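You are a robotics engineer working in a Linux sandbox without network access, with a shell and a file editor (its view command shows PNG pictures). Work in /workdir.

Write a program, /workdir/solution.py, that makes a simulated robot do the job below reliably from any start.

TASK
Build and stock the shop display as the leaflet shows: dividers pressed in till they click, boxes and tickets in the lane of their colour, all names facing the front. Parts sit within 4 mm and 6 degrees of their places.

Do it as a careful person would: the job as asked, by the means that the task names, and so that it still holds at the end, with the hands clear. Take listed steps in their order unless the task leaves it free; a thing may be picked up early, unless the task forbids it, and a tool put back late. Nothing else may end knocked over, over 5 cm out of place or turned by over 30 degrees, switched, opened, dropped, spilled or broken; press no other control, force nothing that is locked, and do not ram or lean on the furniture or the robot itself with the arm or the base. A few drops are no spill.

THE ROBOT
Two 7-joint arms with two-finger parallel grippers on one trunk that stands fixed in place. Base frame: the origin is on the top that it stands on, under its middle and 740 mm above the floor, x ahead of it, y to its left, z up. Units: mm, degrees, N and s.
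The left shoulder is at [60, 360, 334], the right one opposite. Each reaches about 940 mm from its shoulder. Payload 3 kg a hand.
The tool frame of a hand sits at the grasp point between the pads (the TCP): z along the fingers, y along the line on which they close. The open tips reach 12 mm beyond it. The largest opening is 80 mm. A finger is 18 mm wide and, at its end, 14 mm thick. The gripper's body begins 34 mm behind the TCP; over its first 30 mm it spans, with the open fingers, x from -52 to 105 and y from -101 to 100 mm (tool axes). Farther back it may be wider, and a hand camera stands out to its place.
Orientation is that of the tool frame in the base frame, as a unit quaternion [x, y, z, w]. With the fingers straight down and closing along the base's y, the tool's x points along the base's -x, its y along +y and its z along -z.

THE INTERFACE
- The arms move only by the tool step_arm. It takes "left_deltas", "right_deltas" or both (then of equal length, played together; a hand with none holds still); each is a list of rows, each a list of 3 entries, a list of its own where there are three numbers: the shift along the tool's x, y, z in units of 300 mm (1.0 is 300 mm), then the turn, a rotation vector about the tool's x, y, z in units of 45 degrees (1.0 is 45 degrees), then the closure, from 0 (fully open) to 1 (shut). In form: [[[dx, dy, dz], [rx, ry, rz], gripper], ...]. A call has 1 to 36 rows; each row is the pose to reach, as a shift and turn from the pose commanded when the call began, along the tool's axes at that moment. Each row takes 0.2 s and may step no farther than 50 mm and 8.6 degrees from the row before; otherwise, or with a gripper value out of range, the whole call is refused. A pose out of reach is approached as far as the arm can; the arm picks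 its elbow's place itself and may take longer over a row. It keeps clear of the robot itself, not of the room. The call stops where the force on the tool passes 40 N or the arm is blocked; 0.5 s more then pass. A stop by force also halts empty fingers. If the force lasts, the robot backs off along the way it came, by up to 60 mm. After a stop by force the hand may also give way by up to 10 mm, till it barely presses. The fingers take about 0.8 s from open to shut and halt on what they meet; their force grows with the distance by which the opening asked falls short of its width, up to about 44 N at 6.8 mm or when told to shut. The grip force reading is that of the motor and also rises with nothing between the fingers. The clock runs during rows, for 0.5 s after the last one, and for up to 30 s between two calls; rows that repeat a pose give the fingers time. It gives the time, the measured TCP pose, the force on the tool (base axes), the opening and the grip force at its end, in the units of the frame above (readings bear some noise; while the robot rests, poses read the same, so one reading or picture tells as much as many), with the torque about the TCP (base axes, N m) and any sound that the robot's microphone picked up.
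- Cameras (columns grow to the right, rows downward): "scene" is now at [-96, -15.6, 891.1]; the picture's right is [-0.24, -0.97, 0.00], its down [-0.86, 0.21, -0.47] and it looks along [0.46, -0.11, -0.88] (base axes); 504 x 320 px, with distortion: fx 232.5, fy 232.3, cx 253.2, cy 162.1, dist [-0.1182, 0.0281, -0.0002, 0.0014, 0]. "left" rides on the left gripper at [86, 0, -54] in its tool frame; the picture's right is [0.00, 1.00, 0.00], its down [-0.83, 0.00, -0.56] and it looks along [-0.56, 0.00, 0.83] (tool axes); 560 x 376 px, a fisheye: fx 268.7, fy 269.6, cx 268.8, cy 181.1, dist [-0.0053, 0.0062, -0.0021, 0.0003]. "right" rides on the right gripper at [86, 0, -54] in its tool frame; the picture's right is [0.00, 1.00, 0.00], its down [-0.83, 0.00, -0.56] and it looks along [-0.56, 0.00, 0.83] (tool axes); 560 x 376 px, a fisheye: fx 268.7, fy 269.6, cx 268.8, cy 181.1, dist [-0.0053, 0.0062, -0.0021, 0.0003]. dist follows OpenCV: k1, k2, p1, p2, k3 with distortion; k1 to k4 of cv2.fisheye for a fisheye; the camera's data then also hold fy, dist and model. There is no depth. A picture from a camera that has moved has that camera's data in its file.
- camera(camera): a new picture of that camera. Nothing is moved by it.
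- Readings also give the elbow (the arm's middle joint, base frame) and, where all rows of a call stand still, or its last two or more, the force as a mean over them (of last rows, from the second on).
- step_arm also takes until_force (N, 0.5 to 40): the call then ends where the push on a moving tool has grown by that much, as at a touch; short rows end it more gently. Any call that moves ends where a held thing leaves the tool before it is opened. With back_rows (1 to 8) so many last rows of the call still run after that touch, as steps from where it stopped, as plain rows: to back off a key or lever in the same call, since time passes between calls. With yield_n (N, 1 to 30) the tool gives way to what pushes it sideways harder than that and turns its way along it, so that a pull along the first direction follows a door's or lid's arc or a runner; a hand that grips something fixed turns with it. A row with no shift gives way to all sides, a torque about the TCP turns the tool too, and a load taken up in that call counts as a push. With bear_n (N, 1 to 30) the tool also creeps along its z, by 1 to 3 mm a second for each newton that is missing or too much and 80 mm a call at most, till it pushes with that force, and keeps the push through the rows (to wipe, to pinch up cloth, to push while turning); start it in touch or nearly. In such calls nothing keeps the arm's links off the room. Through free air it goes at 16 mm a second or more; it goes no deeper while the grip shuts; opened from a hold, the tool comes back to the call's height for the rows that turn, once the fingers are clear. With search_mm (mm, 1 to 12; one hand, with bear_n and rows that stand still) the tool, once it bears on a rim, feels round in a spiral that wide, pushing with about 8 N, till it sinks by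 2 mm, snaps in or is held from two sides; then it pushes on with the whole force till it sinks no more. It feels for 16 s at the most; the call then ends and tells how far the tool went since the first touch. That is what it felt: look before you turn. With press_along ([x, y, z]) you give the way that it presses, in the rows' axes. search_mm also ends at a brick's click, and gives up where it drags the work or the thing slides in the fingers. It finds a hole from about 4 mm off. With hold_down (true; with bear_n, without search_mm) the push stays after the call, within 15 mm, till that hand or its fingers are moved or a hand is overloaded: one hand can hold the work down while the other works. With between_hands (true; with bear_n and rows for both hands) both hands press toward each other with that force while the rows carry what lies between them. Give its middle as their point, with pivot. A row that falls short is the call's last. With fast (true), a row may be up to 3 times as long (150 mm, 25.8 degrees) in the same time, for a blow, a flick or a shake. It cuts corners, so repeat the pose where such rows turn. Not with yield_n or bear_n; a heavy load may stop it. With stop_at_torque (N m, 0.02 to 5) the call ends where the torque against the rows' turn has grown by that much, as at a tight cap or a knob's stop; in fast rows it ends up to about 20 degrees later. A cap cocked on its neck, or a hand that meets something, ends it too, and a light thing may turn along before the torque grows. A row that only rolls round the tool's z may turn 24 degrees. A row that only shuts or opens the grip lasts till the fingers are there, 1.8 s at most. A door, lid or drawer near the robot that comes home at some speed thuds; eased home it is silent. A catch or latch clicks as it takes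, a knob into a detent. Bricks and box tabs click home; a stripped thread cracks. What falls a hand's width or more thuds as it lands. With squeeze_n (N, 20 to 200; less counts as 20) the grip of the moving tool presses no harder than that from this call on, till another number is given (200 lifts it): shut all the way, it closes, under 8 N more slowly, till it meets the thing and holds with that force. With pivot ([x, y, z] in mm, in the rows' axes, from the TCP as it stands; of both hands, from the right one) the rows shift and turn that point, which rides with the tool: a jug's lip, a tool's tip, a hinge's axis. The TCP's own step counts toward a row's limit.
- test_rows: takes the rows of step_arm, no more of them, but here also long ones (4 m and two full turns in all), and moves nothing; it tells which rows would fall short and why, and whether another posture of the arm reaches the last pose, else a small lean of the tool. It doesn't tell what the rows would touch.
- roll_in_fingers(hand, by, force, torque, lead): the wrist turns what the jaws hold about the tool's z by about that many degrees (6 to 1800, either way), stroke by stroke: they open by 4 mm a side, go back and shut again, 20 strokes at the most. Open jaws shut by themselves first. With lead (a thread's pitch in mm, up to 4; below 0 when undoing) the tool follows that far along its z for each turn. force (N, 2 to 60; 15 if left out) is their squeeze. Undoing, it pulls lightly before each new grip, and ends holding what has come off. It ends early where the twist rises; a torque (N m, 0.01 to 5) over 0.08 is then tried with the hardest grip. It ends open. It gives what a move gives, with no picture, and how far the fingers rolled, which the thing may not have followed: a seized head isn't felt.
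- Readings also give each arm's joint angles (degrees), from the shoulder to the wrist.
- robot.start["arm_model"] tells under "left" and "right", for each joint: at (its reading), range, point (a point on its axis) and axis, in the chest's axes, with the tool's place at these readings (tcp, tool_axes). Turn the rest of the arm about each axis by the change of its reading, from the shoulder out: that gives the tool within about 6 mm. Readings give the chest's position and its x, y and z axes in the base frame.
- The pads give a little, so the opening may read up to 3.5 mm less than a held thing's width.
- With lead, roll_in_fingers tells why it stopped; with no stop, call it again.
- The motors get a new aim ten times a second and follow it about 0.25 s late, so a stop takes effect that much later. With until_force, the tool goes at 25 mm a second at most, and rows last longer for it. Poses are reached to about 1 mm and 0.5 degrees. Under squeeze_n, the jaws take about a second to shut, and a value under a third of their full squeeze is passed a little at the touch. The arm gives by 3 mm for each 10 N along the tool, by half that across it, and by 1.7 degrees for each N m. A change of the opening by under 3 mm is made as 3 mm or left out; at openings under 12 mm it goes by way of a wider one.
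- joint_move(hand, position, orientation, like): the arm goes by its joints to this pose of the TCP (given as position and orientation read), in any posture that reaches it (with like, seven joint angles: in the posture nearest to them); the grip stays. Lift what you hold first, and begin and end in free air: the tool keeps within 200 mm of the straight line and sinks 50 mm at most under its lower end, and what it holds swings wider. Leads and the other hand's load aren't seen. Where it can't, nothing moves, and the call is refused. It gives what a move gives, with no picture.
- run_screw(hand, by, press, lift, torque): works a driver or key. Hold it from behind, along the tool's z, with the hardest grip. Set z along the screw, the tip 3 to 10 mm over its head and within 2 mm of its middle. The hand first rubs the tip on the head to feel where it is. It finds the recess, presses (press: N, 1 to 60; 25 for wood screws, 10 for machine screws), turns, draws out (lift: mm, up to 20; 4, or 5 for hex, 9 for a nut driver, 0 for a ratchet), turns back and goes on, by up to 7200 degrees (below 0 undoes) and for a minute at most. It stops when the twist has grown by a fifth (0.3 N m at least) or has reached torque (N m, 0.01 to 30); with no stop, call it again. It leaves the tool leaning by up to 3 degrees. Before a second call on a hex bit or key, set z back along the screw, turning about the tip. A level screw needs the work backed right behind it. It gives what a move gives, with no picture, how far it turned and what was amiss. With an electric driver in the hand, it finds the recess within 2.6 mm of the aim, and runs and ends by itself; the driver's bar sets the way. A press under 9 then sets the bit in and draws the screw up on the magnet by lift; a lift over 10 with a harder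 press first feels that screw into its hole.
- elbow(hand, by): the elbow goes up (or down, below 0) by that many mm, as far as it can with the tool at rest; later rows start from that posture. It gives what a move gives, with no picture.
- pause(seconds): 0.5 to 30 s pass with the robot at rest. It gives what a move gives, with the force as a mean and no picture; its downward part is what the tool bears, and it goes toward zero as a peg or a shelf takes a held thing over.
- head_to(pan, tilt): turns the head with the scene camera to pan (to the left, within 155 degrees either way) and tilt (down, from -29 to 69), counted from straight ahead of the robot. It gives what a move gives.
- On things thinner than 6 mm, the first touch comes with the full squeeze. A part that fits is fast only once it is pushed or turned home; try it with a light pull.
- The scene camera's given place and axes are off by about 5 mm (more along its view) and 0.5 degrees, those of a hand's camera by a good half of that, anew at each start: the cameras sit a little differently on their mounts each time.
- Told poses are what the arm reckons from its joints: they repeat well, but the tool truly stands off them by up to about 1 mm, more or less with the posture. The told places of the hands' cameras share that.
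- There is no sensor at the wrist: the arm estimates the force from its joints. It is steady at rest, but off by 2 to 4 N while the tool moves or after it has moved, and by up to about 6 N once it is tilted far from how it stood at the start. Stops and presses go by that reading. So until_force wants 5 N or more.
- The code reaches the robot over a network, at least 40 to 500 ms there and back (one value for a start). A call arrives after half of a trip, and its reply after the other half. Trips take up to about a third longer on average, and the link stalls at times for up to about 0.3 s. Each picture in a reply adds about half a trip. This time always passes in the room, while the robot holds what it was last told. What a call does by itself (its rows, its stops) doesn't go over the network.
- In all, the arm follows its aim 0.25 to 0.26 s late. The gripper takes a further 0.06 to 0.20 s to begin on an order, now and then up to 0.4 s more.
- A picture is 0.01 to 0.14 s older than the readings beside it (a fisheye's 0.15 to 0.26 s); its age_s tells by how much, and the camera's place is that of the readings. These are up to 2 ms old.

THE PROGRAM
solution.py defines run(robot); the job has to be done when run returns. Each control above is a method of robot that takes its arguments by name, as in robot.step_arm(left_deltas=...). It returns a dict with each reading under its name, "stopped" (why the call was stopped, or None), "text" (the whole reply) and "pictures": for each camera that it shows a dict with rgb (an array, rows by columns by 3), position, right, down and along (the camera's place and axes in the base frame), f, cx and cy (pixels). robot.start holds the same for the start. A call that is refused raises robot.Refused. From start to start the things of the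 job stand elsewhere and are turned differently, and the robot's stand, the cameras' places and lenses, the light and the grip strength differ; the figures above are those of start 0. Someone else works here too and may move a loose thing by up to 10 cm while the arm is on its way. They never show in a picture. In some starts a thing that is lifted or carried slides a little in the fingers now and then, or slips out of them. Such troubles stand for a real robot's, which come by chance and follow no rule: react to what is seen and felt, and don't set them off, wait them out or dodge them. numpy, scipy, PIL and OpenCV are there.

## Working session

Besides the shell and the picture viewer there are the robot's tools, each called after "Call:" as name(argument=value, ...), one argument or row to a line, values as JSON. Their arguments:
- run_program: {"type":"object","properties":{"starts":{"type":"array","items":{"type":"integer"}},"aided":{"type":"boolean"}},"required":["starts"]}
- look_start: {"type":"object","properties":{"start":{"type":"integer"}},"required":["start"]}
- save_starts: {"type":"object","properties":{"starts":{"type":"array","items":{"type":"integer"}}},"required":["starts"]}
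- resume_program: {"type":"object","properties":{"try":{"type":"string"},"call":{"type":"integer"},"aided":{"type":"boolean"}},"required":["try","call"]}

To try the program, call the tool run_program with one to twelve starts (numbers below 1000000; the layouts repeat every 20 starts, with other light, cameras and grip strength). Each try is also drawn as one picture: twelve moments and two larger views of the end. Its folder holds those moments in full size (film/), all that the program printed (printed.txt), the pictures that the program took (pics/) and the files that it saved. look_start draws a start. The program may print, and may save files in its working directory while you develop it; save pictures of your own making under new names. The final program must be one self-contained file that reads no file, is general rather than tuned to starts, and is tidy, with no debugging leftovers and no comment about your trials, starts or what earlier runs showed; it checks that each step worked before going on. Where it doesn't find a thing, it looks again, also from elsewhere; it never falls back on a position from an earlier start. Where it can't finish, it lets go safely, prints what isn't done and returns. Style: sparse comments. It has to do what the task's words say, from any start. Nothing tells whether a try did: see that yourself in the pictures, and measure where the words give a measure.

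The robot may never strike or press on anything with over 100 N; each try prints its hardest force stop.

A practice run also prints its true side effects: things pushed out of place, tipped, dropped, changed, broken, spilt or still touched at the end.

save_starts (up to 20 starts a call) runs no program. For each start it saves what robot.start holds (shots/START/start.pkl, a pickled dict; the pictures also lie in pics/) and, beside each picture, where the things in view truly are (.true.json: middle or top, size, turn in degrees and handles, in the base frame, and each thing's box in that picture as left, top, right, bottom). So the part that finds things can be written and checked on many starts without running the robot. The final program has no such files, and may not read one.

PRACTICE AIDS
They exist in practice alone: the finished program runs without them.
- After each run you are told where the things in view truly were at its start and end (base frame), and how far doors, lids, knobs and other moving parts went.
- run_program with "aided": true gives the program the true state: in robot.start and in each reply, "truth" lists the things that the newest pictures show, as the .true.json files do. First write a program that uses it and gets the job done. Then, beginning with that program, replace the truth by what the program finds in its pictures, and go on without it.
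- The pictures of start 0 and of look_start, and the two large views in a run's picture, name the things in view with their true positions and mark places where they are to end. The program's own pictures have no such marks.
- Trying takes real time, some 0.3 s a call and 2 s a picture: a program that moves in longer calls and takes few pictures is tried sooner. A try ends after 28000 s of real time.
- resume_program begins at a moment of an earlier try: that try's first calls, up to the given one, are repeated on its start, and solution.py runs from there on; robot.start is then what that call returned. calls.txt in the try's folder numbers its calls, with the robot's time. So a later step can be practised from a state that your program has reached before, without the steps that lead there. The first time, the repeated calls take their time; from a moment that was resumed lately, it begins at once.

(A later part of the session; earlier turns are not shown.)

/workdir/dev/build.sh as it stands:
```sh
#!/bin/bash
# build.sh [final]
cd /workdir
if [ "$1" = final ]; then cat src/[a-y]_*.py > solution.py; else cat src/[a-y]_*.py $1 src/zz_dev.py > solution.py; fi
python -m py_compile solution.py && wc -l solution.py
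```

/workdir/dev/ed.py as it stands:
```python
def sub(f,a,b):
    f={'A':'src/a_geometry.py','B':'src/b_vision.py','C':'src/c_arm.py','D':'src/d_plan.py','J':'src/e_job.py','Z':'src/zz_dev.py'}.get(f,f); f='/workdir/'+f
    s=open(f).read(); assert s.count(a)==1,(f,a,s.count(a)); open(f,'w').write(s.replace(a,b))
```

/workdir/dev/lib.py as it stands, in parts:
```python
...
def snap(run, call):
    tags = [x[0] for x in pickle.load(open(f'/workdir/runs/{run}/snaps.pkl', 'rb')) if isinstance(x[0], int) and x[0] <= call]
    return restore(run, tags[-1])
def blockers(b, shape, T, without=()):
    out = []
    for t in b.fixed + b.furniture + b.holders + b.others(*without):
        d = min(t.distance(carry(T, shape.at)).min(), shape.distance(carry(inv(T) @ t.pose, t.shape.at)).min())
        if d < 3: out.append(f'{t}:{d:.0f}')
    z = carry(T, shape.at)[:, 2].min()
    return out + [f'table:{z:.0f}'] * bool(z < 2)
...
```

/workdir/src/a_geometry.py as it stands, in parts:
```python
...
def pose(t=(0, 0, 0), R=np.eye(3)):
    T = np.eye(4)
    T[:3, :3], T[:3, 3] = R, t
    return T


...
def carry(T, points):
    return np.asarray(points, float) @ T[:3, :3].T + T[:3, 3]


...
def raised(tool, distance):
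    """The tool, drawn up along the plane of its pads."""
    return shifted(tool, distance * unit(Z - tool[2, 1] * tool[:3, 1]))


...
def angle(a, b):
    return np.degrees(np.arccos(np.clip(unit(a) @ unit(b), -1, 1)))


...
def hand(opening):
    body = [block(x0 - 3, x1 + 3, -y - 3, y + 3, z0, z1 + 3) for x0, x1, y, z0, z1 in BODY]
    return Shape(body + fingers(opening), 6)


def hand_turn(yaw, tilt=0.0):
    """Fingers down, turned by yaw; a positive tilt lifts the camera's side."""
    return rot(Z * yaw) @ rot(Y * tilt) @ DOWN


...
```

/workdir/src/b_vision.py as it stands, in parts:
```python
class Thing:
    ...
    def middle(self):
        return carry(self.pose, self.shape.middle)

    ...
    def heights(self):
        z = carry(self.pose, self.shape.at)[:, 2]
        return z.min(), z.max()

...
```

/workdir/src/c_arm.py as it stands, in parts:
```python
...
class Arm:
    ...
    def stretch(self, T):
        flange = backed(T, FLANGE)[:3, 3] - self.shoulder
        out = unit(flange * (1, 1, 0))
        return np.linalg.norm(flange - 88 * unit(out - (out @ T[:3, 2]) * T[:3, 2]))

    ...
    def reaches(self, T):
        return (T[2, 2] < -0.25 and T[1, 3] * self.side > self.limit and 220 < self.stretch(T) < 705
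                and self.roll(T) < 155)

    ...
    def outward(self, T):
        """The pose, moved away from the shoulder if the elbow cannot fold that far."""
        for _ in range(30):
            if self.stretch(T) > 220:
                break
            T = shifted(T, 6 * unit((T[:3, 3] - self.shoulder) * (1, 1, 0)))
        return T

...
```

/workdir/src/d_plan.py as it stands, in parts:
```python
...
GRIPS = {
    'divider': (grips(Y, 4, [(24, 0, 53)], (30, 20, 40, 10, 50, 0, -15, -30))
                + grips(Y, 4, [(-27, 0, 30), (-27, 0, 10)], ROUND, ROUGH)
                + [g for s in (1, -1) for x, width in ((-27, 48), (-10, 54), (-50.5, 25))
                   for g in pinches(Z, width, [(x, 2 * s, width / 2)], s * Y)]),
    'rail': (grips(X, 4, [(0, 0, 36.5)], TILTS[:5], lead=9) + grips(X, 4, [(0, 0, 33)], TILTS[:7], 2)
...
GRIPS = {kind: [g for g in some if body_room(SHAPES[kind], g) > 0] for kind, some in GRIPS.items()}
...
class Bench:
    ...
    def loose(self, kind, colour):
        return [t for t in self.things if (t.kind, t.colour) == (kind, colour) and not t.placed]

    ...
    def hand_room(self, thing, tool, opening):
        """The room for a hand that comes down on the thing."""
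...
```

```bash
cd /workdir && cat > /tmp/e1.py <<'EOF'
import sys; sys.path.insert(0,'/workdir/dev')
from ed import sub
sub('D', """        top = np.r_[thing.middle[:2], thing.heights[1] + 12]
        for _, way in sorted(options, key=lambda option: option[0]):
            for arm, yaw in product(self.arms, range(0, 360, 30)):
                tools = [pose(top + t * way, hand_turn(yaw)) for t in (0, 0.5, 1)]
""", """        top = np.r_[thing.middle[:2], thing.heights[1]]
        for _, way in sorted(options, key=lambda option: option[0]):
            for tilt, arm, yaw in product((0, 25, -25), self.arms, range(0, 360, 30)):
                R = hand_turn(yaw, tilt)
                tools = [pose(top + t * way - fingertip(R, -Z), R) for t in (0, 0.5, 1)]
""")
sub('A', """def aimed(""", '''def fingertip(R, way):
    """From the TCP to the point of the shut fingertips that leads along that way."""
    return R @ (9 * np.clip(20 * R[:, 0] @ way, -1, 1), 0, 12)


def aimed(''')
sub('J', """        tip = max((R @ (x, 0, 12) for x in (-9, 9)), key=lambda p: p @ seat[:3, :3] @ (0.34, 0, -1))
""", """        tip = fingertip(R, seat[:3, :3] @ (0.34, 0, -1))
""")
sub('J', """        tip = max((R @ (x, 0, 12) for x in (-9, 9)), key=lambda p: p @ back)
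        tool = pose(carry(seat, (-0.8, 0, 26)) - tip, R)
""", """        tool = pose(carry(seat, (-0.8, 0, 26)) - fingertip(R, back), R)
""")
sub('J', """step=5, bear_n=9, touching=True)""", """step=5, bear_n=9, press_along=list(-arm.aim[2, :3]), touching=True)""")
EOF
python /tmp/e1.py && dev/build.sh && cat dev/lib.py | head -80; cat /tmp/drops.py; ls /tmp/*.py | head -50; ls runs
```

```text
1916 solution.py
import glob, pickle, sys, time
import numpy as np, cv2
for _f in sorted(glob.glob('/workdir/src/[a-y]_*.py')):
    exec(compile(open(_f).read(), _f, 'exec'), globals())
np.set_printoptions(precision=2, suppress=True, linewidth=160)
def loadlog(d):
    L = pickle.load(open(d + '/log.pkl', 'rb'))
    for n, k, r in L[1:]:
        for p in r['pictures'].values(): p['rgb'] = cv2.imdecode(p['rgb'], 1)
    return L
class FakeRobot:
    Refused = RuntimeError
    def __init__(s, L): s.start = L[0][2]
def views_of(L, arms=None):
    arms = arms or {n: Arm(FakeRobot(L), n) for n in ('left', 'right')}
    out = {'left': [], 'right': [], 'scene': []}
    for i, (n, k, r) in enumerate(L[1:], 1):
        if 'left_position' in r:
            for a in arms.values(): a.read(r)
        if n == 'camera':
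            c = k['camera']; v = View(r['pictures'][c], arms.get(c)); v.call = i; out[c].append(v)
    return arms, out
KIND = {'rail': 'rail', 'panel': 'panel', 'box': 'box', 'ticket': 'ticket', 'divider': 'divider'}
def truths(r):
    out = []
    for t in r['truth']:
        k = t['name'].split()[-1]
        if k not in KIND: continue
        S = dict(rail=RAIL, panel=PANEL, box=BOX, ticket=TICKET, divider=DIVIDER)[k]
        R = rot(Z * (t['yaw'] + 90))
        out.append((k, t['name'].split()[0] if k in ('box', 'ticket') else k, S, pose(np.array(t['centre']) - R @ S.middle, R), t))
    return out
def true_base(r):
    t = [t for t in r['truth'] if t['name'] == 'teal price ticket'][0]['centre']
    return pose((t[0] + 100, t[1] - 260, 9.))
def save(name, ims, cols=1):
    h = max(i.shape[0] for i in ims); w = max(i.shape[1] for i in ims)
    W = np.zeros((h * ((len(ims) + cols - 1) // cols), w * cols, 3), np.uint8)
    for k, i in enumerate(ims):
        if i.ndim == 2: i = np.dstack([i] * 3)
        W[h * (k // cols):h * (k // cols) + i.shape[0], w * (k % cols):w * (k % cols) + i.shape[1]] = i
    cv2.imwrite(name, W[..., ::-1])
def overlay(v, items, sc=3, gamma=1., pad=15, crop=True):
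    im = cv2.resize((255 * (v.rgb / 255.) ** gamma).astype(np.uint8), None, fx=sc, fy=sc, interpolation=cv2.INTER_CUBIC)
    Q = []
    for S, T in items:
        eye = carry(inv(T), v.camera()[:3, 3]); k = ~S.hides(eye, S.at)
        q = np.round((v.project(carry(T, S.at[k])) + .5) * sc - .5).astype(int)
        q = q[(q[:, 0] >= 0) & (q[:, 1] >= 0) & (q[:, 0] < im.shape[1]) & (q[:, 1] < im.shape[0])]
        im[q[:, 1], q[:, 0]] = (255, 255, 0); Q.append(q)
    Q = np.concatenate(Q)
    if crop and len(Q):
        lo = np.maximum(Q.min(0) - pad * sc, 0); hi = Q.max(0) + pad * sc; im = im[lo[1]:hi[1], lo[0]:hi[0]]
    return np.ascontiguousarray(im[::-1, ::-1] if v.arm else im)
SURVEYS = sorted(glob.glob('/workdir/runs/008_*') + glob.glob('/workdir/runs/009_*'))
def note(*a): print(*a)
def truth(t): return ''
def restore(run, k):
    src = open('/workdir/src/zz_dev.py').read(); a = src.index('def _restore'); g = dict(globals(), _pickle=pickle)
    exec(src[a:src.index('_install, _ready')], g)
    L = [pickle.load(open(f'/workdir/runs/{run}/log.pkl', 'rb'))[0]]
    if 'arm_model' not in L[0][2]: L = [(0, 0, pickle.load(open('/workdir/shots/0/start.pkl', 'rb')))]
    job = Job(FakeRobot(L)); g['_restore'](job, [x for x in pickle.load(open(f'/workdir/runs/{run}/snaps.pkl', 'rb')) if x[0] == k][0][2])
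    return job
from types import SimpleNamespace
def cases(who, runs=None):
    for f in sorted(glob.glob('/workdir/dev/data/*.pkl')):
        run = f.split('/')[-1][:-4]
        if runs and not any(r in run for r in runs): continue
        L = pickle.load(open(f'/workdir/runs/{run}/log.pkl', 'rb'))
        for c in pickle.load(open(f, 'rb')):
            if c['who'] != who: continue
            mk = lambda t: Thing(t[0], t[1], t[2], FRAMED_RAIL if t[3] else None)
            def view(call, st):
                p = dict(L[call][2]['pictures'][st['name']]); p['rgb'] = cv2.imdecode(p['rgb'], 1); return View(p, SimpleNamespace(**st))
            th = mk(c['thing']); tr = [x for x in L[c['views'][-1][0]][2].get('truth', []) if x['name'].endswith(th.kind)]
            tr = min(tr, key=lambda x: np.linalg.norm(th.middle - x['centre'])) if tr else None
            yield SimpleNamespace(run=run, call=c['call'], thing=th, others=[mk(o) for o in c['others']], hold=c['hold'], truth=tr,
                                  get=lambda c=c, view=view: [view(*v) for v in c['views']])
STEPS = [s for st in STAGES for s in st]
_DROPS = {'divider': 4, 'box': 6, 'ticket': 3}
/tmp/b.py
/tmp/cal.py
/tmp/col.py
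/tmp/det.py
/tmp/drops.py
/tmp/e.py
/tmp/e1.py
/tmp/exp_elbow.py
/tmp/face.py
/tmp/faces.py
/tmp/fg.py
/tmp/h1.py
/tmp/h2.py
/tmp/h3.py
/tmp/h4.py
/tmp/hold.py
/tmp/ih.py
/tmp/ik.py
/tmp/m.py
/tmp/p.py
/tmp/p1.py
/tmp/pl.py
/tmp/pl2.py
/tmp/pr.py
/tmp/q.py
/tmp/r.py
/tmp/sb.py
/tmp/sl.py
/tmp/survey.py
/tmp/t.py
/tmp/t1.py
/tmp/v.py
/tmp/v1.py
/tmp/x_deep.py
/tmp/x_exp.py
002_start1
003_start0
004_start8
005_start8
006_start8
007_start8
008_start0
008_start2
009_start1
009_start11
009_start16
009_start3
009_start4
009_start7
010_start1
011_start8
012_start8
013_start8
014_start8
015_start8
016_start8
017_start8
018_start8
019_start0
019_start1
019_start6
020_start0
020_start1
020_start7
021_start7
022_start8
023_start7
024_start23
024_start24
024_start26
024_start29
024_start31
024_start36
025_start0
026_start40
026_start47
027_start41
027_start42
027_start43
027_start46
027_start48
027_start56
028_start1
029_start1
030_start60
030_start61
030_start63
030_start64
030_start65
030_start66
030_start68
030_start69
031_start65
032_start23
032_start48
032_start65
033_start71
033_start76
033_start80
033_start81
033_start82
033_start83
033_start84
033_start87
```

Call:
run_program(
  starts=[100,101,102,103,107,116],
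  aided=true,
)

```text
start 100: the program ran to its end; ended at 1378 s after 734 calls; force stops 1, the hardest at 40 N; side effects: none; picture: runs/034_start100/film.png
truly, at the start (base frame, mm): front rail middle [374.0, -271.0, 26.0], turned 94.0 degrees; back panel middle [410.0, -310.0, 85.0], turned -90.0 degrees; teal floss box middle [288.0, 300.0, 45.0], turned -84.0 degrees; teal floss box middle [388.0, 130.0, 45.0], turned -100.0 degrees; teal price ticket middle [203.0, 220.0, 28.0], turned -90.0 degrees; orange plaster box middle [288.0, 215.0, 45.0], turned -20.0 degrees; orange plaster box middle [388.0, 300.0, 45.0], turned -90.0 degrees; orange price ticket middle [203.0, 140.0, 28.0], turned -90.0 degrees; purple cotton bud box middle [288.0, 130.0, 45.0], turned -98.0 degrees; purple cotton bud box middle [388.0, 215.0, 45.0], turned -76.0 degrees; purple price ticket middle [203.0, 300.0, 28.0], turned -90.0 degrees; lane divider middle [233.0, -225.0, 42.0], turned -90.0 degrees; lane divider middle [233.0, -281.0, 42.0], turned -90.0 degrees; lane divider middle [233.0, -337.0, 42.0], turned -90.0 degrees; lane divider middle [233.0, -393.0, 42.0], turned -90.0 degrees; display leaflet middle [564.0, 281.0, 133.0], turned -89.0 degrees
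truly, at the end (base frame, mm): front rail middle [258.0, -40.0, 35.0], turned -90.0 degrees; back panel middle [345.0, -40.0, 94.0], turned -90.0 degrees; teal floss box middle [322.0, 15.0, 90.0], turned -90.0 degrees; teal floss box middle [280.0, 14.0, 66.0], turned -90.0 degrees; teal price ticket middle [258.0, 14.0, 41.0], turned -90.0 degrees; orange plaster box middle [323.0, -41.0, 90.0], turned -90.0 degrees; orange plaster box middle [280.0, -40.0, 66.0], turned -90.0 degrees; orange price ticket middle [257.0, -39.0, 41.0], turned -90.0 degrees; purple cotton bud box middle [280.0, -94.0, 66.0], turned -90.0 degrees; purple cotton bud box middle [324.0, -95.0, 90.0], turned -90.0 degrees; purple price ticket middle [257.0, -94.0, 41.0], turned -90.0 degrees; lane divider middle [303.0, 41.0, 51.0], turned -90.0 degrees; lane divider middle [303.0, -13.0, 51.0], turned -90.0 degrees; lane divider middle [303.0, -67.0, 51.0], turned -90.0 degrees; lane divider middle [303.0, -121.0, 51.0], turned -90.0 degrees
Trouble with the orange box: stopped in row 8 (left hand): the held thing left the tool.
Trouble with the teal box: the teal box does not go in.
The display is built and stocked.

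start 101: the program ran to its end; ended at 1540 s after 850 calls; force stops 0; side effects: none; picture: runs/034_start101/film.png
truly, at the start (base frame, mm): front rail middle [324.0, -368.0, 26.0], turned 103.0 degrees; back panel middle [410.0, -260.0, 85.0], turned -90.0 degrees; teal floss box middle [288.0, 350.0, 45.0], turned -84.0 degrees; teal floss box middle [388.0, 180.0, 45.0], turned -100.0 degrees; teal price ticket middle [203.0, 270.0, 28.0], turned -90.0 degrees; orange plaster box middle [288.0, 265.0, 45.0], turned -20.0 degrees; orange plaster box middle [388.0, 350.0, 45.0], turned -90.0 degrees; orange price ticket middle [203.0, 190.0, 28.0], turned -90.0 degrees; purple cotton bud box middle [288.0, 180.0, 45.0], turned -98.0 degrees; purple cotton bud box middle [388.0, 265.0, 45.0], turned -76.0 degrees; purple price ticket middle [203.0, 350.0, 28.0], turned -90.0 degrees; lane divider middle [233.0, -175.0, 42.0], turned -90.0 degrees; lane divider middle [233.0, -231.0, 42.0], turned -90.0 degrees; lane divider middle [233.0, -287.0, 42.0], turned -90.0 degrees; lane divider middle [233.0, -343.0, 42.0], turned -90.0 degrees; display leaflet middle [570.0, 303.0, 133.0], turned -91.0 degrees
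truly, at the end (base frame, mm): front rail middle [256.0, 10.0, 35.0], turned -90.0 degrees; back panel middle [344.0, 10.0, 94.0], turned -90.0 degrees; teal floss box middle [280.0, 64.0, 66.0], turned -90.0 degrees; teal floss box middle [323.0, 64.0, 90.0], turned -90.0 degrees; teal price ticket middle [256.0, 64.0, 41.0], turned -90.0 degrees; orange plaster box middle [280.0, 9.0, 66.0], turned -90.0 degrees; orange plaster box middle [322.0, 8.0, 90.0], turned -90.0 degrees; orange price ticket middle [255.0, 10.0, 41.0], turned -90.0 degrees; purple cotton bud box middle [280.0, -44.0, 66.0], turned -90.0 degrees; purple cotton bud box middle [322.0, -44.0, 90.0], turned -90.0 degrees; purple price ticket middle [203.0, 350.0, 28.0], turned -90.0 degrees; lane divider middle [302.0, 91.0, 51.0], turned -90.0 degrees; lane divider middle [302.0, 37.0, 51.0], turned -90.0 degrees; lane divider middle [302.0, -17.0, 51.0], turned -90.0 degrees; lane divider middle [301.0, -71.0, 51.0], turned -90.0 degrees
Trouble with the teal box: stopped in row 4 (left hand): the held thing left the tool.
Trouble with the purple ticket: no hand can get at it.
Trouble with the teal ticket: the teal ticket is not where it was.
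Trouble with the purple ticket: no hand can get at it.
Trouble with the teal ticket: the teal ticket is the other way round.
Trouble with the purple ticket: no hand can get at it.
Trouble with the purple ticket: no hand can get at it.
Stopped: too many attempts with the purple ticket failed. Not done: purple ticket.

start 102: the program ran to its end; ended at 975 s after 559 calls; force stops 0; side effects: none; picture: runs/034_start102/film.png
truly, at the start (base frame, mm): front rail middle [466.0, -70.0, 11.0], turned -76.0 degrees; back panel middle [410.0, -310.0, 85.0], turned -90.0 degrees; teal floss box middle [288.0, 300.0, 45.0], turned -84.0 degrees; teal floss box middle [388.0, 130.0, 45.0], turned -100.0 degrees; teal price ticket middle [203.0, 220.0, 28.0], turned -90.0 degrees; orange plaster box middle [288.0, 215.0, 45.0], turned -20.0 degrees; orange plaster box middle [388.0, 300.0, 45.0], turned -90.0 degrees; orange price ticket middle [203.0, 140.0, 28.0], turned -90.0 degrees; purple cotton bud box middle [291.0, 154.0, 45.0], turned 110.0 degrees; purple cotton bud box middle [407.0, 209.0, 45.0], turned 73.0 degrees; purple price ticket middle [203.0, 300.0, 28.0], turned -90.0 degrees; lane divider middle [233.0, -225.0, 42.0], turned -90.0 degrees; lane divider middle [233.0, -281.0, 42.0], turned -90.0 degrees; lane divider middle [233.0, -337.0, 42.0], turned -90.0 degrees; lane divider middle [233.0, -393.0, 42.0], turned -90.0 degrees; display leaflet middle [567.0, 263.0, 133.0], turned -92.0 degrees
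truly, at the end (base frame, mm): front rail middle [257.0, -41.0, 35.0], turned -90.0 degrees; back panel middle [344.0, -40.0, 94.0], turned -90.0 degrees; teal floss box middle [322.0, 14.0, 90.0], turned -90.0 degrees; teal floss box middle [280.0, 14.0, 66.0], turned -90.0 degrees; teal price ticket middle [256.0, 14.0, 41.0], turned -90.0 degrees; orange plaster box middle [279.0, -40.0, 66.0], turned -90.0 degrees; orange plaster box middle [322.0, -40.0, 90.0], turned -90.0 degrees; orange price ticket middle [257.0, -41.0, 41.0], turned -90.0 degrees; purple cotton bud box middle [279.0, -95.0, 66.0], turned -90.0 degrees; purple cotton bud box middle [322.0, -95.0, 90.0], turned -90.0 degrees; purple price ticket middle [257.0, -95.0, 41.0], turned -90.0 degrees; lane divider middle [302.0, 41.0, 51.0], turned -90.0 degrees; lane divider middle [302.0, -13.0, 51.0], turned -90.0 degrees; lane divider middle [302.0, -67.0, 51.0], turned -90.0 degrees; lane divider middle [302.0, -121.0, 51.0], turned -90.0 degrees
The display is built and stocked.

start 103: the program ran to its end; ended at 992 s after 549 calls; force stops 0; side effects: none; picture: runs/034_start103/film.png
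truly, at the start (base frame, mm): front rail middle [399.0, -146.0, 26.0], turned 93.0 degrees; back panel middle [411.0, -360.0, 85.0], turned -90.0 degrees; teal floss box middle [288.0, 250.0, 45.0], turned -84.0 degrees; teal floss box middle [388.0, 80.0, 45.0], turned -100.0 degrees; teal price ticket middle [203.0, 170.0, 28.0], turned -90.0 degrees; orange plaster box middle [288.0, 165.0, 45.0], turned -20.0 degrees; orange plaster box middle [388.0, 250.0, 45.0], turned -90.0 degrees; orange price ticket middle [203.0, 90.0, 28.0], turned -90.0 degrees; purple cotton bud box middle [288.0, 80.0, 45.0], turned -98.0 degrees; purple cotton bud box middle [408.0, 177.0, 45.0], turned 172.0 degrees; purple price ticket middle [203.0, 250.0, 28.0], turned -90.0 degrees; lane divider middle [233.0, -275.0, 42.0], turned -90.0 degrees; lane divider middle [233.0, -331.0, 42.0], turned -90.0 degrees; lane divider middle [233.0, -387.0, 42.0], turned -90.0 degrees; lane divider middle [233.0, -443.0, 42.0], turned -90.0 degrees; display leaflet middle [562.0, 252.0, 133.0], turned -89.0 degrees
truly, at the end (base frame, mm): front rail middle [258.0, -90.0, 35.0], turned -90.0 degrees; back panel middle [344.0, -90.0, 94.0], turned -90.0 degrees; teal floss box middle [324.0, -36.0, 90.0], turned -90.0 degrees; teal floss box middle [280.0, -37.0, 66.0], turned -90.0 degrees; teal price ticket middle [257.0, -36.0, 41.0], turned -90.0 degrees; orange plaster box middle [280.0, -90.0, 66.0], turned -90.0 degrees; orange plaster box middle [323.0, -91.0, 90.0], turned -90.0 degrees; orange price ticket middle [257.0, -89.0, 41.0], turned -90.0 degrees; purple cotton bud box middle [281.0, -144.0, 66.0], turned -90.0 degrees; purple cotton bud box middle [323.0, -145.0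, 90.0], turned -90.0 degrees; purple price ticket middle [257.0, -144.0, 41.0], turned -90.0 degrees; lane divider middle [303.0, -9.0, 51.0], turned -90.0 degrees; lane divider middle [303.0, -63.0, 51.0], turned -90.0 degrees; lane divider middle [303.0, -117.0, 51.0], turned -90.0 degrees; lane divider middle [303.0, -171.0, 51.0], turned -90.0 degrees; display base middle [303.0, -90.0, 34.0], turned -90.0 degrees
The display is built and stocked.

start 107: the program ran to its end; ended at 1097 s after 557 calls; force stops 0; side effects: none; picture: runs/034_start107/film.png
truly, at the start (base frame, mm): front rail middle [340.0, -410.0, 26.0], turned -90.0 degrees; back panel middle [410.0, -410.0, 85.0], turned -90.0 degrees; teal floss box middle [288.0, 200.0, 45.0], turned -84.0 degrees; teal floss box middle [388.0, 30.0, 45.0], turned -100.0 degrees; teal price ticket middle [203.0, 120.0, 28.0], turned -90.0 degrees; orange plaster box middle [288.0, 115.0, 45.0], turned -20.0 degrees; orange plaster box middle [394.0, 216.0, 45.0], turned -131.0 degrees; orange price ticket middle [203.0, 40.0, 28.0], turned -90.0 degrees; purple cotton bud box middle [288.0, 30.0, 45.0], turned -98.0 degrees; purple cotton bud box middle [388.0, 115.0, 45.0], turned -76.0 degrees; purple price ticket middle [203.0, 200.0, 28.0], turned -90.0 degrees; lane divider middle [233.0, -325.0, 42.0], turned -90.0 degrees; lane divider middle [233.0, -381.0, 42.0], turned -90.0 degrees; lane divider middle [233.0, -437.0, 42.0], turned -90.0 degrees; lane divider middle [233.0, -493.0, 42.0], turned -90.0 degrees; display leaflet middle [566.0, 143.0, 133.0], turned -88.0 degrees
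truly, at the end (base frame, mm): front rail middle [257.0, -140.0, 35.0], turned -90.0 degrees; back panel middle [345.0, -140.0, 94.0], turned -90.0 degrees; teal floss box middle [324.0, -86.0, 90.0], turned -90.0 degrees; teal floss box middle [281.0, -86.0, 66.0], turned -90.0 degrees; teal price ticket middle [256.0, -86.0, 41.0], turned -90.0 degrees; orange plaster box middle [280.0, -140.0, 66.0], turned -90.0 degrees; orange plaster box middle [323.0, -140.0, 90.0], turned -90.0 degrees; orange price ticket middle [257.0, -140.0, 41.0], turned -90.0 degrees; purple cotton bud box middle [280.0, -194.0, 66.0], turned -91.0 degrees; purple cotton bud box middle [323.0, -193.0, 90.0], turned -90.0 degrees; purple price ticket middle [257.0, -194.0, 41.0], turned -90.0 degrees; lane divider middle [302.0, -59.0, 51.0], turned -89.0 degrees; lane divider middle [302.0, -113.0, 51.0], turned -90.0 degrees; lane divider middle [302.0, -167.0, 51.0], turned -90.0 degrees; lane divider middle [302.0, -221.0, 51.0], turned -90.0 degrees; display base middle [302.0, -140.0, 34.0], turned -90.0 degrees
The display is built and stocked.

start 116: the program ran to its end; ended at 831 s after 477 calls; force stops 0; side effects: none; picture: runs/034_start116/film.png
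truly, at the start (base frame, mm): front rail middle [367.0, -290.0, 26.0], turned -95.0 degrees; back panel middle [461.0, -310.0, 85.0], turned -90.0 degrees; teal floss box middle [338.0, 300.0, 45.0], turned -84.0 degrees; teal floss box middle [447.0, 138.0, 45.0], turned -50.0 degrees; teal price ticket middle [253.0, 220.0, 28.0], turned -90.0 degrees; orange plaster box middle [338.0, 215.0, 45.0], turned -20.0 degrees; orange plaster box middle [457.0, 284.0, 45.0], turned -128.0 degrees; orange price ticket middle [253.0, 140.0, 28.0], turned -90.0 degrees; purple cotton bud box middle [338.0, 130.0, 45.0], turned -98.0 degrees; purple cotton bud box middle [438.0, 215.0, 45.0], turned -76.0 degrees; purple price ticket middle [253.0, 300.0, 28.0], turned -90.0 degrees; lane divider middle [283.0, -225.0, 42.0], turned -90.0 degrees; lane divider middle [283.0, -281.0, 42.0], turned -90.0 degrees; lane divider middle [283.0, -337.0, 42.0], turned -90.0 degrees; lane divider middle [283.0, -393.0, 42.0], turned -90.0 degrees; display leaflet middle [621.0, 268.0, 133.0], turned -91.0 degrees
truly, at the end (base frame, mm): front rail middle [307.0, -40.0, 35.0], turned -90.0 degrees; back panel middle [395.0, -40.0, 94.0], turned -90.0 degrees; teal floss box middle [372.0, 14.0, 90.0], turned -90.0 degrees; teal floss box middle [331.0, 14.0, 66.0], turned -90.0 degrees; teal price ticket middle [306.0, 14.0, 41.0], turned -90.0 degrees; orange plaster box middle [331.0, -40.0, 66.0], turned -90.0 degrees; orange plaster box middle [374.0, -40.0, 90.0], turned -90.0 degrees; orange price ticket middle [306.0, -40.0, 41.0], turned -90.0 degrees; purple cotton bud box middle [330.0, -95.0, 66.0], turned -90.0 degrees; purple cotton bud box middle [373.0, -94.0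, 90.0], turned -90.0 degrees; purple price ticket middle [306.0, -94.0, 41.0], turned -90.0 degrees; lane divider middle [353.0, 41.0, 51.0], turned -90.0 degrees; lane divider middle [353.0, -13.0, 51.0], turned -90.0 degrees; lane divider middle [353.0, -67.0, 51.0], turned -90.0 degrees; lane divider middle [353.0, -121.0, 51.0], turned -90.0 degrees
The display is built and stocked.
```

```bash
cd /workdir && grep -n "STEP ('ticket'" runs/034_start101/notes.txt | head -3; awk '/STEP \(.ticket/{f=1} f' runs/034_start101/notes.txt | cut -c1-330
```

```text
152:[453] STEP ('ticket', 'orange', (-45.7, 0.0, 13)) 1
161:[476] STEP ('ticket', 'purple', (-45.7, -54.0, 13)) 1
164:[495] STEP ('ticket', 'teal', (-45.7, 54.0, 13)) 1
[453] STEP ('ticket', 'orange', (-45.7, 0.0, 13)) 1
[455] plan [('orange ticket', 'right', [-5.0, 0.0, 44.0], 40, [258.0, 10.0, 31.0])] 1
[458] pick orange ticket right [-5.17  0.   43.88] [ 0. -8.  0.] moved [1.32 1.64 0.1 ] [-0.02  0.02  0.15] 0.93 62 <err [ 2.  -0.3 -0.3] yaw 1 tilt 0>
[461] grasp orange ticket right 40 39.1 [0.4 1.6 0.6] <err [ 2.  -0.3 -0.3] yaw 0 tilt 0>
[465] held orange ticket <err [ 1.6 -0.3 -0.1] yaw 0 tilt 1>
[465] hold orange ticket ([-4.7, -0.0, -0.9], [-0.0, 5.0, -0.0], 0.6, 30) ([-4.7, -0.0, -0.9], [-0.0, 5.0, -0.0], 0.6, 30)
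[465] base [-0.03 -0.12 -0.01] [-0.1   0.15  0.18] 0.71 96
[469] lower ticket False 0.2 [ 1.  -1.1  0.1] 
[476] confirm orange ticket [0.89 1.14 0.05] [-0.    0.01  3.02] 0.53 70 <err [3.4 0.8 1.2] yaw 3 tilt 3> <err [ 2.5 -0.3  1.1] yaw 0 tilt 3>
[476] STEP ('ticket', 'purple', (-45.7, -54.0, 13)) 1
[476] TROUBLE no hand can get at it
[495] stock [('teal ticket', array([200., 269.,  26.]), 1, 0.72, 0.79), ('purple ticket', array([203., 349.,  28.]), 0, 0.7, 0.86)]
[495] STEP ('ticket', 'teal', (-45.7, 54.0, 13)) 1
[504] plan [('teal ticket', 'right', [0.0, 0.0, 34.0], 40, [205.0, 190.0, 9.0])] 12
[508] pick teal ticket right [ 0.  0. 34.] [ -18.   -2. -179.] moved [-2.49 -0.32  0.68] [-0.85  0.31  1.59] 0.69 105 <err [-5.7 -1.8 -1.6] yaw 2 tilt 0>
[511] grasp teal ticket right 40 40.0 [0.4 0.7 1. ] <err [-5.7 -1.8 -2.6] yaw 2 tilt 0>
[515] held teal ticket <err [-5.  -0.7 -3.1] yaw 1 tilt 11>
[515] hold teal ticket ([3.1, 0.1, -1.7], [0.0, -3.0, 0.0], 0.52, 3) ([3.1, 0.1, -1.7], [0.0, -3.0, 0.0], 0.52, 3)
[517] lower ticket True -3.3 [1.4 1.4 0. ] 
[519] STEP ('ticket', 'teal', (-45.7, 54.0, 13)) 2
[537] front teal ticket 0.7928031186000505 0.23145219330740446 0.04054929893535587 [ 12.65   0.15 178.38] <err [-27.4  -2.2  11.2] yaw 179 tilt 69>
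[544] plan [('teal ticket', 'right', [-5.0, 0.0, 44.0], 40, [258.0, 64.0, 31.0])] 11
[547] pick teal ticket right [-5.17  0.   43.88] [-0. -8.  0.] moved [-0.14  2.34 -0.02] [-0.01 -0.    0.26] 0.45 62 <err [-20.2   1.   11. ] yaw 1 tilt 69>
[560] TROUBLE the teal ticket is not where it was
[579] stock [('purple ticket', array([203., 349.,  28.]), 0, 0.7, 0.86), ('teal ticket', array([225., 190.,  16.]), 0, 0.9, 0.14)]
[579] STEP ('ticket', 'purple', (-45.7, -54.0, 13)) 2
[579] TROUBLE no hand can get at it
[596] stock [('purple ticket', array([203., 349.,  28.]), 0, 0.7, 0.86), ('teal ticket', array([225., 190.,  16.]), 0, 0.9, 0.14)]
[596] STEP ('ticket', 'teal', (-45.7, 54.0, 13)) 3
[612] front teal ticket 0.13747710053187548 0.15702879020023522 0.9749335622906575 [ 0.7   2.32 -0.01] <err [ 0.5 -0.7 -0.4] yaw 0 tilt 69>
[618] plan [('teal ticket', 'right', [19.0, 0.0, 27.0], 0, [248.0, 220.0, 9.0])] 27
[621] pick teal ticket right [19.08  0.03 26.8 ] [0. 0. 0.] moved [-0.07  0.2   2.08] [-0.54 -0.39 -0.02] 0.95 103 <err [ 0.4 -0.5  1.7] yaw 0 tilt 69>
[624] drag teal ticket [ 5.21 29.54  0.  ] [225.  191.1  33.5] [1.9 1.7 2.1] <err [ 0.4 -0.5  1.7] yaw 0 tilt 69>
[626] dragged [230.4 220.7  87.7] <err [ 4.6 22.1 -6.5] yaw -1 tilt 70>
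[643] gone teal ticket
[643] stock [('purple ticket', array([203., 349.,  28.]), 0, 0.7, 0.86), ('teal ticket', array([227., 198.,  16.]), 1, 0.91, 0.14)]
[643] STEP ('ticket', 'teal', (-45.7, 54.0, 13)) 4
[656] front teal ticket 0.13529287603948964 0.151431213628742 0.9795976475272993 [-0.9   1.42  0.41] <err [ 0.9 -0.3 -0.8] yaw 0 tilt 70>
[662] plan [('teal ticket', 'right', [19.0, 0.0, 26.0], 0, [260.0, 224.0, 9.0])] 27
[665] pick teal ticket right [18.97  0.04 26.45] [ 0.  0. -0.] moved [0.04 0.59 1.81] [-0.22 -0.41 -0.35] 0.95 104 <err [0.9 0.3 1. ] yaw 0 tilt 70>
[668] drag teal ticket [15.   25.98  0.  ] [226.6 199.1  33.2] [ 2.1 -0.6  1.2] <err [0.9 0.3 1. ] yaw 1 tilt 70>
[670] dragged [241.3 225.3  86. ] <err [12.9 23.3 -0.5] yaw 1 tilt 90>
[687] gone teal ticket
[687] stock [('purple ticket', array([203., 349.,  28.]), 0, 0.7, 0.86), ('teal ticket', array([229., 201.,  11.]), -180, 0.98, 0.0)]
[687] STEP ('ticket', 'teal', (-45.7, 54.0, 13)) 5
[698] front teal ticket 0.0003749856741991389 2.451360122260038e-05 0.8510299631816272 [ -0.08   0.09 179.81] <err [-0.2 -0.3 -0.5] yaw 0 tilt 90>
[708] plan [('teal ticket', 'right', [12.0, 0.0, 19.0], 40, [390.0, 182.0, 154.0]), ('teal ticket', 'left', [-5.0, 0.0, 44.0], 40, [258.0, 64.0, 31.0])] 13
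[711] pick teal ticket right [12.5  0.  19. ] [-0.  0.  0.] moved [0.7  0.24 0.08] [-0.01 -0.01  0.32] 0.67 106 <err [ 0.5 -0.  -0.4] yaw -179 tilt 90>
[714] grasp teal ticket right 40 39.1 [ 0.7  0.9 -0.1] <err [ 0.5 -1.  -0.4] yaw -179 tilt 90>
[722] pass teal ticket left [-5.17  0.   43.88] [-0.72 -0.59 -1.41] [-0.51 -0.1   0.54] 0.59 105 <err [0.7 1.  0.7] yaw -179 tilt 139> <err [1.5 1.6 2.1] yaw -179 tilt 139>
[726] TROUBLE the teal ticket is the other way round
[731] held teal ticket <err [ 0.9 -0.  -0. ] yaw 0 tilt 90>
[731] hold teal ticket ([1.3, -0.0, 0.6], [-0.0, 1.0, 0.0], 0.82, 42) ([1.3, -0.0, 0.6], [-0.0, 1.0, 0.0], 0.82, 42)
[733] lower ticket True -0.4 [1.  0.5 2. ] 
[753] stock [('purple ticket', array([203., 349.,  28.]), 0, 0.7, 0.86), ('teal ticket', array([230., 201.,  11.]), 1, 0.98, 0.71)]
[753] STEP ('ticket', 'teal', (-45.7, 54.0, 13)) 6
[766] front teal ticket 0.7076292276710392 0.00010370105019946176 0.8713829670737089 [  0.04   0.18 179.57] <err [ 0.2 -0.5 -0.6] yaw -180 tilt 90>
[776] plan [('teal ticket', 'right', [12.0, 0.0, 19.0], 40, [390.0, 187.0, 202.0]), ('teal ticket', 'left', [-7.0, 0.0, 42.0], 40, [258.0, 64.0, 31.0])] 14
[779] pick teal ticket right [12.5  0.  19. ] [   0.   -0. -180.] moved [-0.19  0.3   0.22] [-0.04  0.11  0.08] 0.95 106 <err [ 0.  -0.2 -0.4] yaw 0 tilt 90>
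[782] grasp teal ticket right 40 39.1 [2.6 1.1 0.4] <err [ 0.  -0.2 -0.4] yaw 0 tilt 90>
[790] pass teal ticket left [-7.5   0.   42.39] [ 0.83 -1.23  0.12] [-0.76  0.07  0.09] 0.92 64 <err [1.1 0.3 3.6] yaw 0 tilt 31> <err [0.3 1.5 3.5] yaw 0 tilt 31>
[793] grasp teal ticket left 40 39.1 [-1.1 -2.2  1.7] <err [1.1 0.3 3.6] yaw 0 tilt 31>
[801] held teal ticket <err [2.1 0.2 2.8] yaw 0 tilt 0>
[801] hold teal ticket ([-0.9, -0.1, -1.3], [-0.0, 2.0, 0.0], 0.87, 33) ([-0.9, -0.1, -1.3], [-0.0, 2.0, 0.0], 0.87, 33)
[801] base [-0.6   0.19 -0.17] [-0.06 -0.08  0.17] 0.83 139
[805] lower ticket False 0.1 [-0.4 -0.8  3. ] 
[812] confirm teal ticket [ 1.25 -1.07 -0.01] [0.02 0.03 2.2 ] 0.35 34 <err [ 3.4 -1.4  1. ] yaw 3 tilt 0> <err [ 2.1 -0.3  1. ] yaw 0 tilt 0>
[812] STEP ('ticket', 'purple', (-45.7, -54.0, 13)) 3
[812] TROUBLE no hand can get at it
[829] stock [('purple ticket', array([203., 349.,  28.]), 0, 0.7, 0.86)]
[829] STEP ('ticket', 'purple', (-45.7, -54.0, 13)) 4
[829] TROUBLE no hand can get at it
[846] stock [('purple ticket', array([203., 349.,  28.]), 0, 0.7, 0.86)]
[846] GAVE UP 5 too many attempts with the purple ticket failed
```

```bash
cd /workdir && sed -n 80,200p dev/lib.py; cat dev/see.py | head -30; cat dev/plansim.py
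```

```text
STEPS = [s for st in STAGES for s in st]
def snap(run, call):
    tags = [x[0] for x in pickle.load(open(f'/workdir/runs/{run}/snaps.pkl', 'rb')) if isinstance(x[0], int) and x[0] <= call]
    return restore(run, tags[-1])
def blockers(b, shape, T, without=()):
    out = []
    for t in b.fixed + b.furniture + b.holders + b.others(*without):
        d = min(t.distance(carry(T, shape.at)).min(), shape.distance(carry(inv(T) @ t.pose, t.shape.at)).min())
        if d < 3: out.append(f'{t}:{d:.0f}')
    z = carry(T, shape.at)[:, 2].min()
    return out + [f'table:{z:.0f}'] * bool(z < 2)
def why(job, t, only=lambda g: True):
    for n, g in enumerate(GRIPS[t.kind]):
        tool = t.pose @ g.pose
        if abs(tool[2, 1]) < .75 and tool[2, 2] < -.25 and only(g):
            print(n, g.pose[:3, 3].round(), 'w', g.width, 'lean', round(angle(tool[:3, 2], -Z)), ''.join(a.name[0] for a in job.arms if a.reaches(tool)), blockers(job.bench, hand(g.width + 10), tool, [t]))
def view_at(job, L, c):
    name = L[c][1]['camera']; a = getattr(job, name); a.read(next(L[i][2] for i in range(c, -1, -1) if 'left_position' in L[i][2]))
    p = dict(L[c][2]['pictures'][name]); p['rgb'] = cv2.imdecode(p['rgb'], 1); return View(p, a)
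def rawlog(run): return pickle.load(open(f'/workdir/runs/{run}/log.pkl', 'rb'))
_restore0 = restore
def restore(run, k):
    job = _restore0(run, k)
    for t in job.bench.things: t.plain = max(t.plain, 0.0)
    return job
import sys; sys.path.insert(0,'/workdir/dev')
from plansim import *
def see(run,call,kind,colour=None,n=3,sc=2,pad=30):
    job=snap(run,call); b=job.bench; L=loadlog(f'/workdir/runs/{run}')
    arms,V=views_of(L[:call+1])
    for a,j in zip(arms.values(),job.arms): a.mount_error=j.mount_error; a.wood=j.wood
    views=sorted(V['left']+V['right'],key=lambda v:v.call)[-n:]
    ts=b.loose(kind,colour or kind)
    for t in ts: print(run,str(t),t.middle.round(1),'z-axis',t.pose[:3,2],'x-axis',t.pose[:3,0],'h',np.round(t.heights,1),round(t.quality,2),round(t.plain,2))
    print('  truth',[(x['centre'],x['yaw'],x['tilt']) for x in L[views[-1].call][2].get('truth',[]) if kind in x['name'] and (colour or kind) in x['name']])
    return job,ts,views,[overlay(v,[(t.shape,t.pose) for t in ts],sc,pad=pad) for v in views]
import sys,json; sys.path.insert(0,'/workdir/dev')
from lib import *
def show(m):
    a=m.arm; tilt=np.degrees(np.arctan2(m.grip.pose[:3,2]@m.grip.pose[:3,0]*0+m.grip.pose[2,0],-m.grip.pose[2,2]))
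    s=f"{a.name[0]}{tilt:+.0f}"
    if m.grip.sink: s+='P'
    if not m.grip.width: s='DRAG'+a.name[0]+str((m.target-m.start)[:2,3].round())
    if m.thing.kind=='box' and m.grip.width>30: s+='Y'
    if m.thing.kind=='rail': s+=f"y{m.grip.pose[1,3]:.0f}"
    if m.thing.kind=='ticket' and m.grip.drop and m.grip.pose[0,0]>0: s+='far'
    return s
def world(st):
  tr={}
  for c in ('scene','left','right'):
    for t in json.load(open(f'/workdir/shots/{st}/pics/000_{c}.true.json'))['things']: tr[t['name'],tuple(t['centre'])]=t
  r={'truth':list(tr.values())}
  job=restore('019_start6',0); b=job.bench; B=true_base(r); d=B[:3,3]-b.base.pose[:3,3]
  for t in [b.base]+b.holders+b.furniture: t.pose=shifted(t.pose,d)
  h=[x for x in b.holders if x.kind=='ticket holder'][0]; b.holders.append(h.at(shifted(h.pose,Y*78)))
  pan=[t for t in b.things if t.kind=='panel'][0]; pan.pose=shifted(pan.pose,d)
  b.things=[Thing(k,T,c) for k,c,S,T,t in truths(r) if k!='panel']+[pan]
  for t in b.things: t.plain=1
  return job
if __name__=='__main__':
 for st in map(int,sys.argv[1:]):
  job=world(st); b=job.bench
  if len(b.things)<15: print('few',len(b.things))
  line=f'{st}:'; t0=time.time()
  for k,c,p in STEPS:
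    goal=b.base.pose@pose(p); line+=' '+k[0]+':'
    for _ in range(5):
        th=sorted([t for t in b.things if (t.kind,t.colour)==(k,c) and not t.placed],key=lambda t:np.linalg.norm(t.middle-goal[:3,3]))
        pl=next(job.planner.plans(th,goal),None) if th else None
        if not pl:
            line+='NONE'
            if th: th[0].pose=goal; th[0].placed=True
            break
        m=pl[0]
        if m.thing.kind!=k: line+=f'slide{(m.target-m.start)[1,3]:+.0f}>'; m.thing.pose=m.target; continue
        line+='>'.join(map(show,pl))+(f'@{m.target[2,3]:.0f}' if m.handed else ''); m.thing.pose=goal; m.thing.placed=True; break
  print(line,round(time.time()-t0),flush=True)
```

```bash
cd /workdir && cat > /tmp/a1.py <<'EOF'
import sys; sys.path.insert(0,'/workdir/dev')
from see import *
job=snap('034_start101',812); b=job.bench
print([ (str(h), h.pose[:3,3].round()) for h in b.holders])
t=b.loose('ticket','purple')[0]; print(t.pose, t.plain)
for n,g in enumerate(GRIPS['ticket']):
    tool=t.pose@g.pose
    for a in job.arms:
        if a.reaches(tool):
            print(n,a.name,g.pose[:3,3].round(),round(angle(tool[:3,2],-Z)),'raised',a.reaches(a.outward(raised(tool,50))),round(a.stretch(tool)), round(b.hand_room(t,tool,50),1), [blockers(b,hand(50),raised(tool,h),[t]) for h in (0,20,50,90)])
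EOF
python /tmp/a1.py; python dev/plansim.py 1; grep -h "plan \[('purple ticket" runs/033_start81/notes.txt runs/030_start61/notes.txt
```

```text
[('ticket holder', array([205., 190.,   9.])), ('ticket holder', array([203., 349.,   9.])), ('panel holder', array([ 417., -260.,    9.])), ('divider holder', array([ 234., -343.,    9.])), ('divider holder', array([ 233., -175.,    9.])), ('divider holder', array([ 234., -230.,    9.])), ('divider holder', array([ 235., -287.,    9.]))]
[[  1.    -0.01   0.   202.92]
 [  0.01   1.     0.   348.78]
 [ -0.    -0.     1.     9.12]
 [  0.     0.     0.     1.  ]] 0.8596058342917197
0 right [ 0.  0. 34.] 0 raised True 641 -69.2 [['column:-69'], ['column:-69'], ['column:-69'], ['column:-69']]
1 right [ 0.  0. 34.] 0 raised True 641 -17.6 [['column:-18'], ['column:-18'], ['column:-18'], ['column:-18']]
2 right [ 0.  0. 34.] 15 raised True 654 -54.5 [['column:-54'], ['column:-54'], ['column:-54'], ['column:-54']]
3 right [ 0.  0. 34.] 15 raised True 654 -5.8 [['column:-6'], ['column:-6'], ['column:-6'], ['column:-6']]
4 right [ 0.  0. 34.] 15 raised True 633 -87.4 [['column:-87'], ['column:-87'], ['column:-87'], ['column:-87']]
5 right [ 0.  0. 34.] 15 raised True 633 -64.4 [['column:-64'], ['column:-64'], ['column:-64'], ['column:-64']]
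6 right [ 0.  0. 34.] 30 raised True 672 -33.5 [['column:-33'], ['column:-33'], ['column:-33'], ['column:-33']]
7 right [ 0.  0. 34.] 30 raised True 672 6.4 [[], [], [], []]
9 right [ 0.  0. 34.] 30 raised True 632 -95.0 [['column:-95'], ['column:-95'], ['column:-95'], ['column:-95']]
10 left [ 0.  0. 34.] 45 raised True 242 -7.7 [['column:-8'], ['column:-8'], ['column:-8'], ['column:-8']]
10 right [ 0.  0. 34.] 45 raised True 694 -7.7 [['column:-8'], ['column:-8'], ['column:-8'], ['column:-8']]
11 left [ 0.  0. 34.] 45 raised True 242 -4.0 [['board:-4', 'table:-2'], [], [], []]
11 right [ 0.  0. 34.] 45 raised True 694 -4.0 [['board:-4', 'table:-2'], [], [], []]
13 right [ 0.  0. 34.] 45 raised True 637 -82.4 [['column:-82'], ['column:-82'], ['column:-82'], ['column:-82']]
14 left [ 0.  0. 34.] 60 raised True 300 6.5 [[], [], [], []]
15 left [ 0.  0. 34.] 60 raised True 300 -27.5 [['board:-3', 'table:-29'], ['board:-3', 'table:-9'], [], []]
17 right [ 0.  0. 34.] 60 raised True 648 -80.3 [['column:-80'], ['column:-80'], ['column:-80'], ['column:-80']]
18 left [ 0.  0. 34.] 52 raised True 269 5.4 [[], [], [], []]
19 left [ 0.  0. 34.] 52 raised True 269 -14.0 [['board:-3', 'table:-15'], ['board:-3'], [], []]
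21 right [ 0.  0. 34.] 52 raised True 641 -100.9 [['column:-101'], ['column:-101'], ['column:-101'], ['column:-101']]
26 left [ 6.  0. 11.] 68 raised True 346 -15.7 [['board:-4', 'table:-17'], ['board:-4'], [], []]
27 left [ 6.  0. 11.] 68 raised True 346 -63.0 [['board:-3', 'table:-64'], ['board:-4', 'table:-44'], ['board:-4', 'table:-14'], []]
29 right [-6.  0. 11.] 68 raised True 665 -68.5 [['column:-68', 'board:-2', 'table:-17'], ['column:-68'], ['column:-68'], ['column:-75']]
34 left [ 5.  0. 13.] 45 raised True 254 -2.9 [['column:-3', 'board:-1'], ['column:-3'], ['column:-3'], ['column:-3']]
34 right [ 5.  0. 13.] 45 raised True 700 -2.9 [['column:-3', 'board:-1'], ['column:-3'], ['column:-3'], ['column:-3']]
35 left [ 5.  0. 13.] 45 raised True 254 -22.3 [['board:-4', 'table:-23'], ['board:-3', 'table:-3'], [], []]
35 right [ 5.  0. 13.] 45 raised True 700 -22.3 [['board:-4', 'table:-23'], ['board:-3', 'table:-3'], [], []]
37 right [-5.  0. 13.] 45 raised True 642 -87.2 [['column:-87', 'board:-1'], ['column:-87'], ['column:-87'], ['column:-87']]
58 right [-4.  0. 44.] 14 raised True 632 -90.8 [['column:-91'], ['column:-91'], ['column:-91'], ['column:-91']]
59 right [-4.  0. 44.] 14 raised True 632 -65.3 [['column:-65'], ['column:-65'], ['column:-65'], ['column:-65']]
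60 right [-6.  0. 43.] 20 raised True 630 -96.4 [['column:-96'], ['column:-97'], ['column:-97'], ['column:-97']]
61 right [-6.  0. 43.] 20 raised True 630 -86.6 [['column:-87'], ['column:-87'], ['column:-87'], ['column:-87']]
63 right [-7.  0. 42.] 30 raised True 630 -87.7 [['column:-88'], ['column:-88'], ['column:-88'], ['column:-88']]
64 right [-5.  0. 44.] 8 raised True 634 -85.0 [['column:-85'], ['column:-85'], ['column:-85'], ['column:-85']]
65 right [-5.  0. 44.] 8 raised True 634 -44.8 [['column:-45'], ['column:-45'], ['column:-45'], ['column:-45']]
1: d:r+20 d:r+30 d:r+30 d:r+30 r:slide+100>r-30y9>r+15y-9 b:l+15 b:r+0 b:l+0 b:l+0 b:l+0 b:r+0 p:r+0 t:r-8 t:r-15>r-8 t:r-30>r-15>r-8 27
[467] plan [('purple ticket', 'left', [0.0, 0.0, 34.0], 40, [202.0, 270.0, 9.0])] 14
[502] plan [('purple ticket', 'right', [0.0, 0.0, 34.0], 40, [202.0, 191.0, 9.0])] 12
[542] plan [('purple ticket', 'right', [-5.0, 0.0, 44.0], 40, [257.0, -44.0, 30.0])] 12
```

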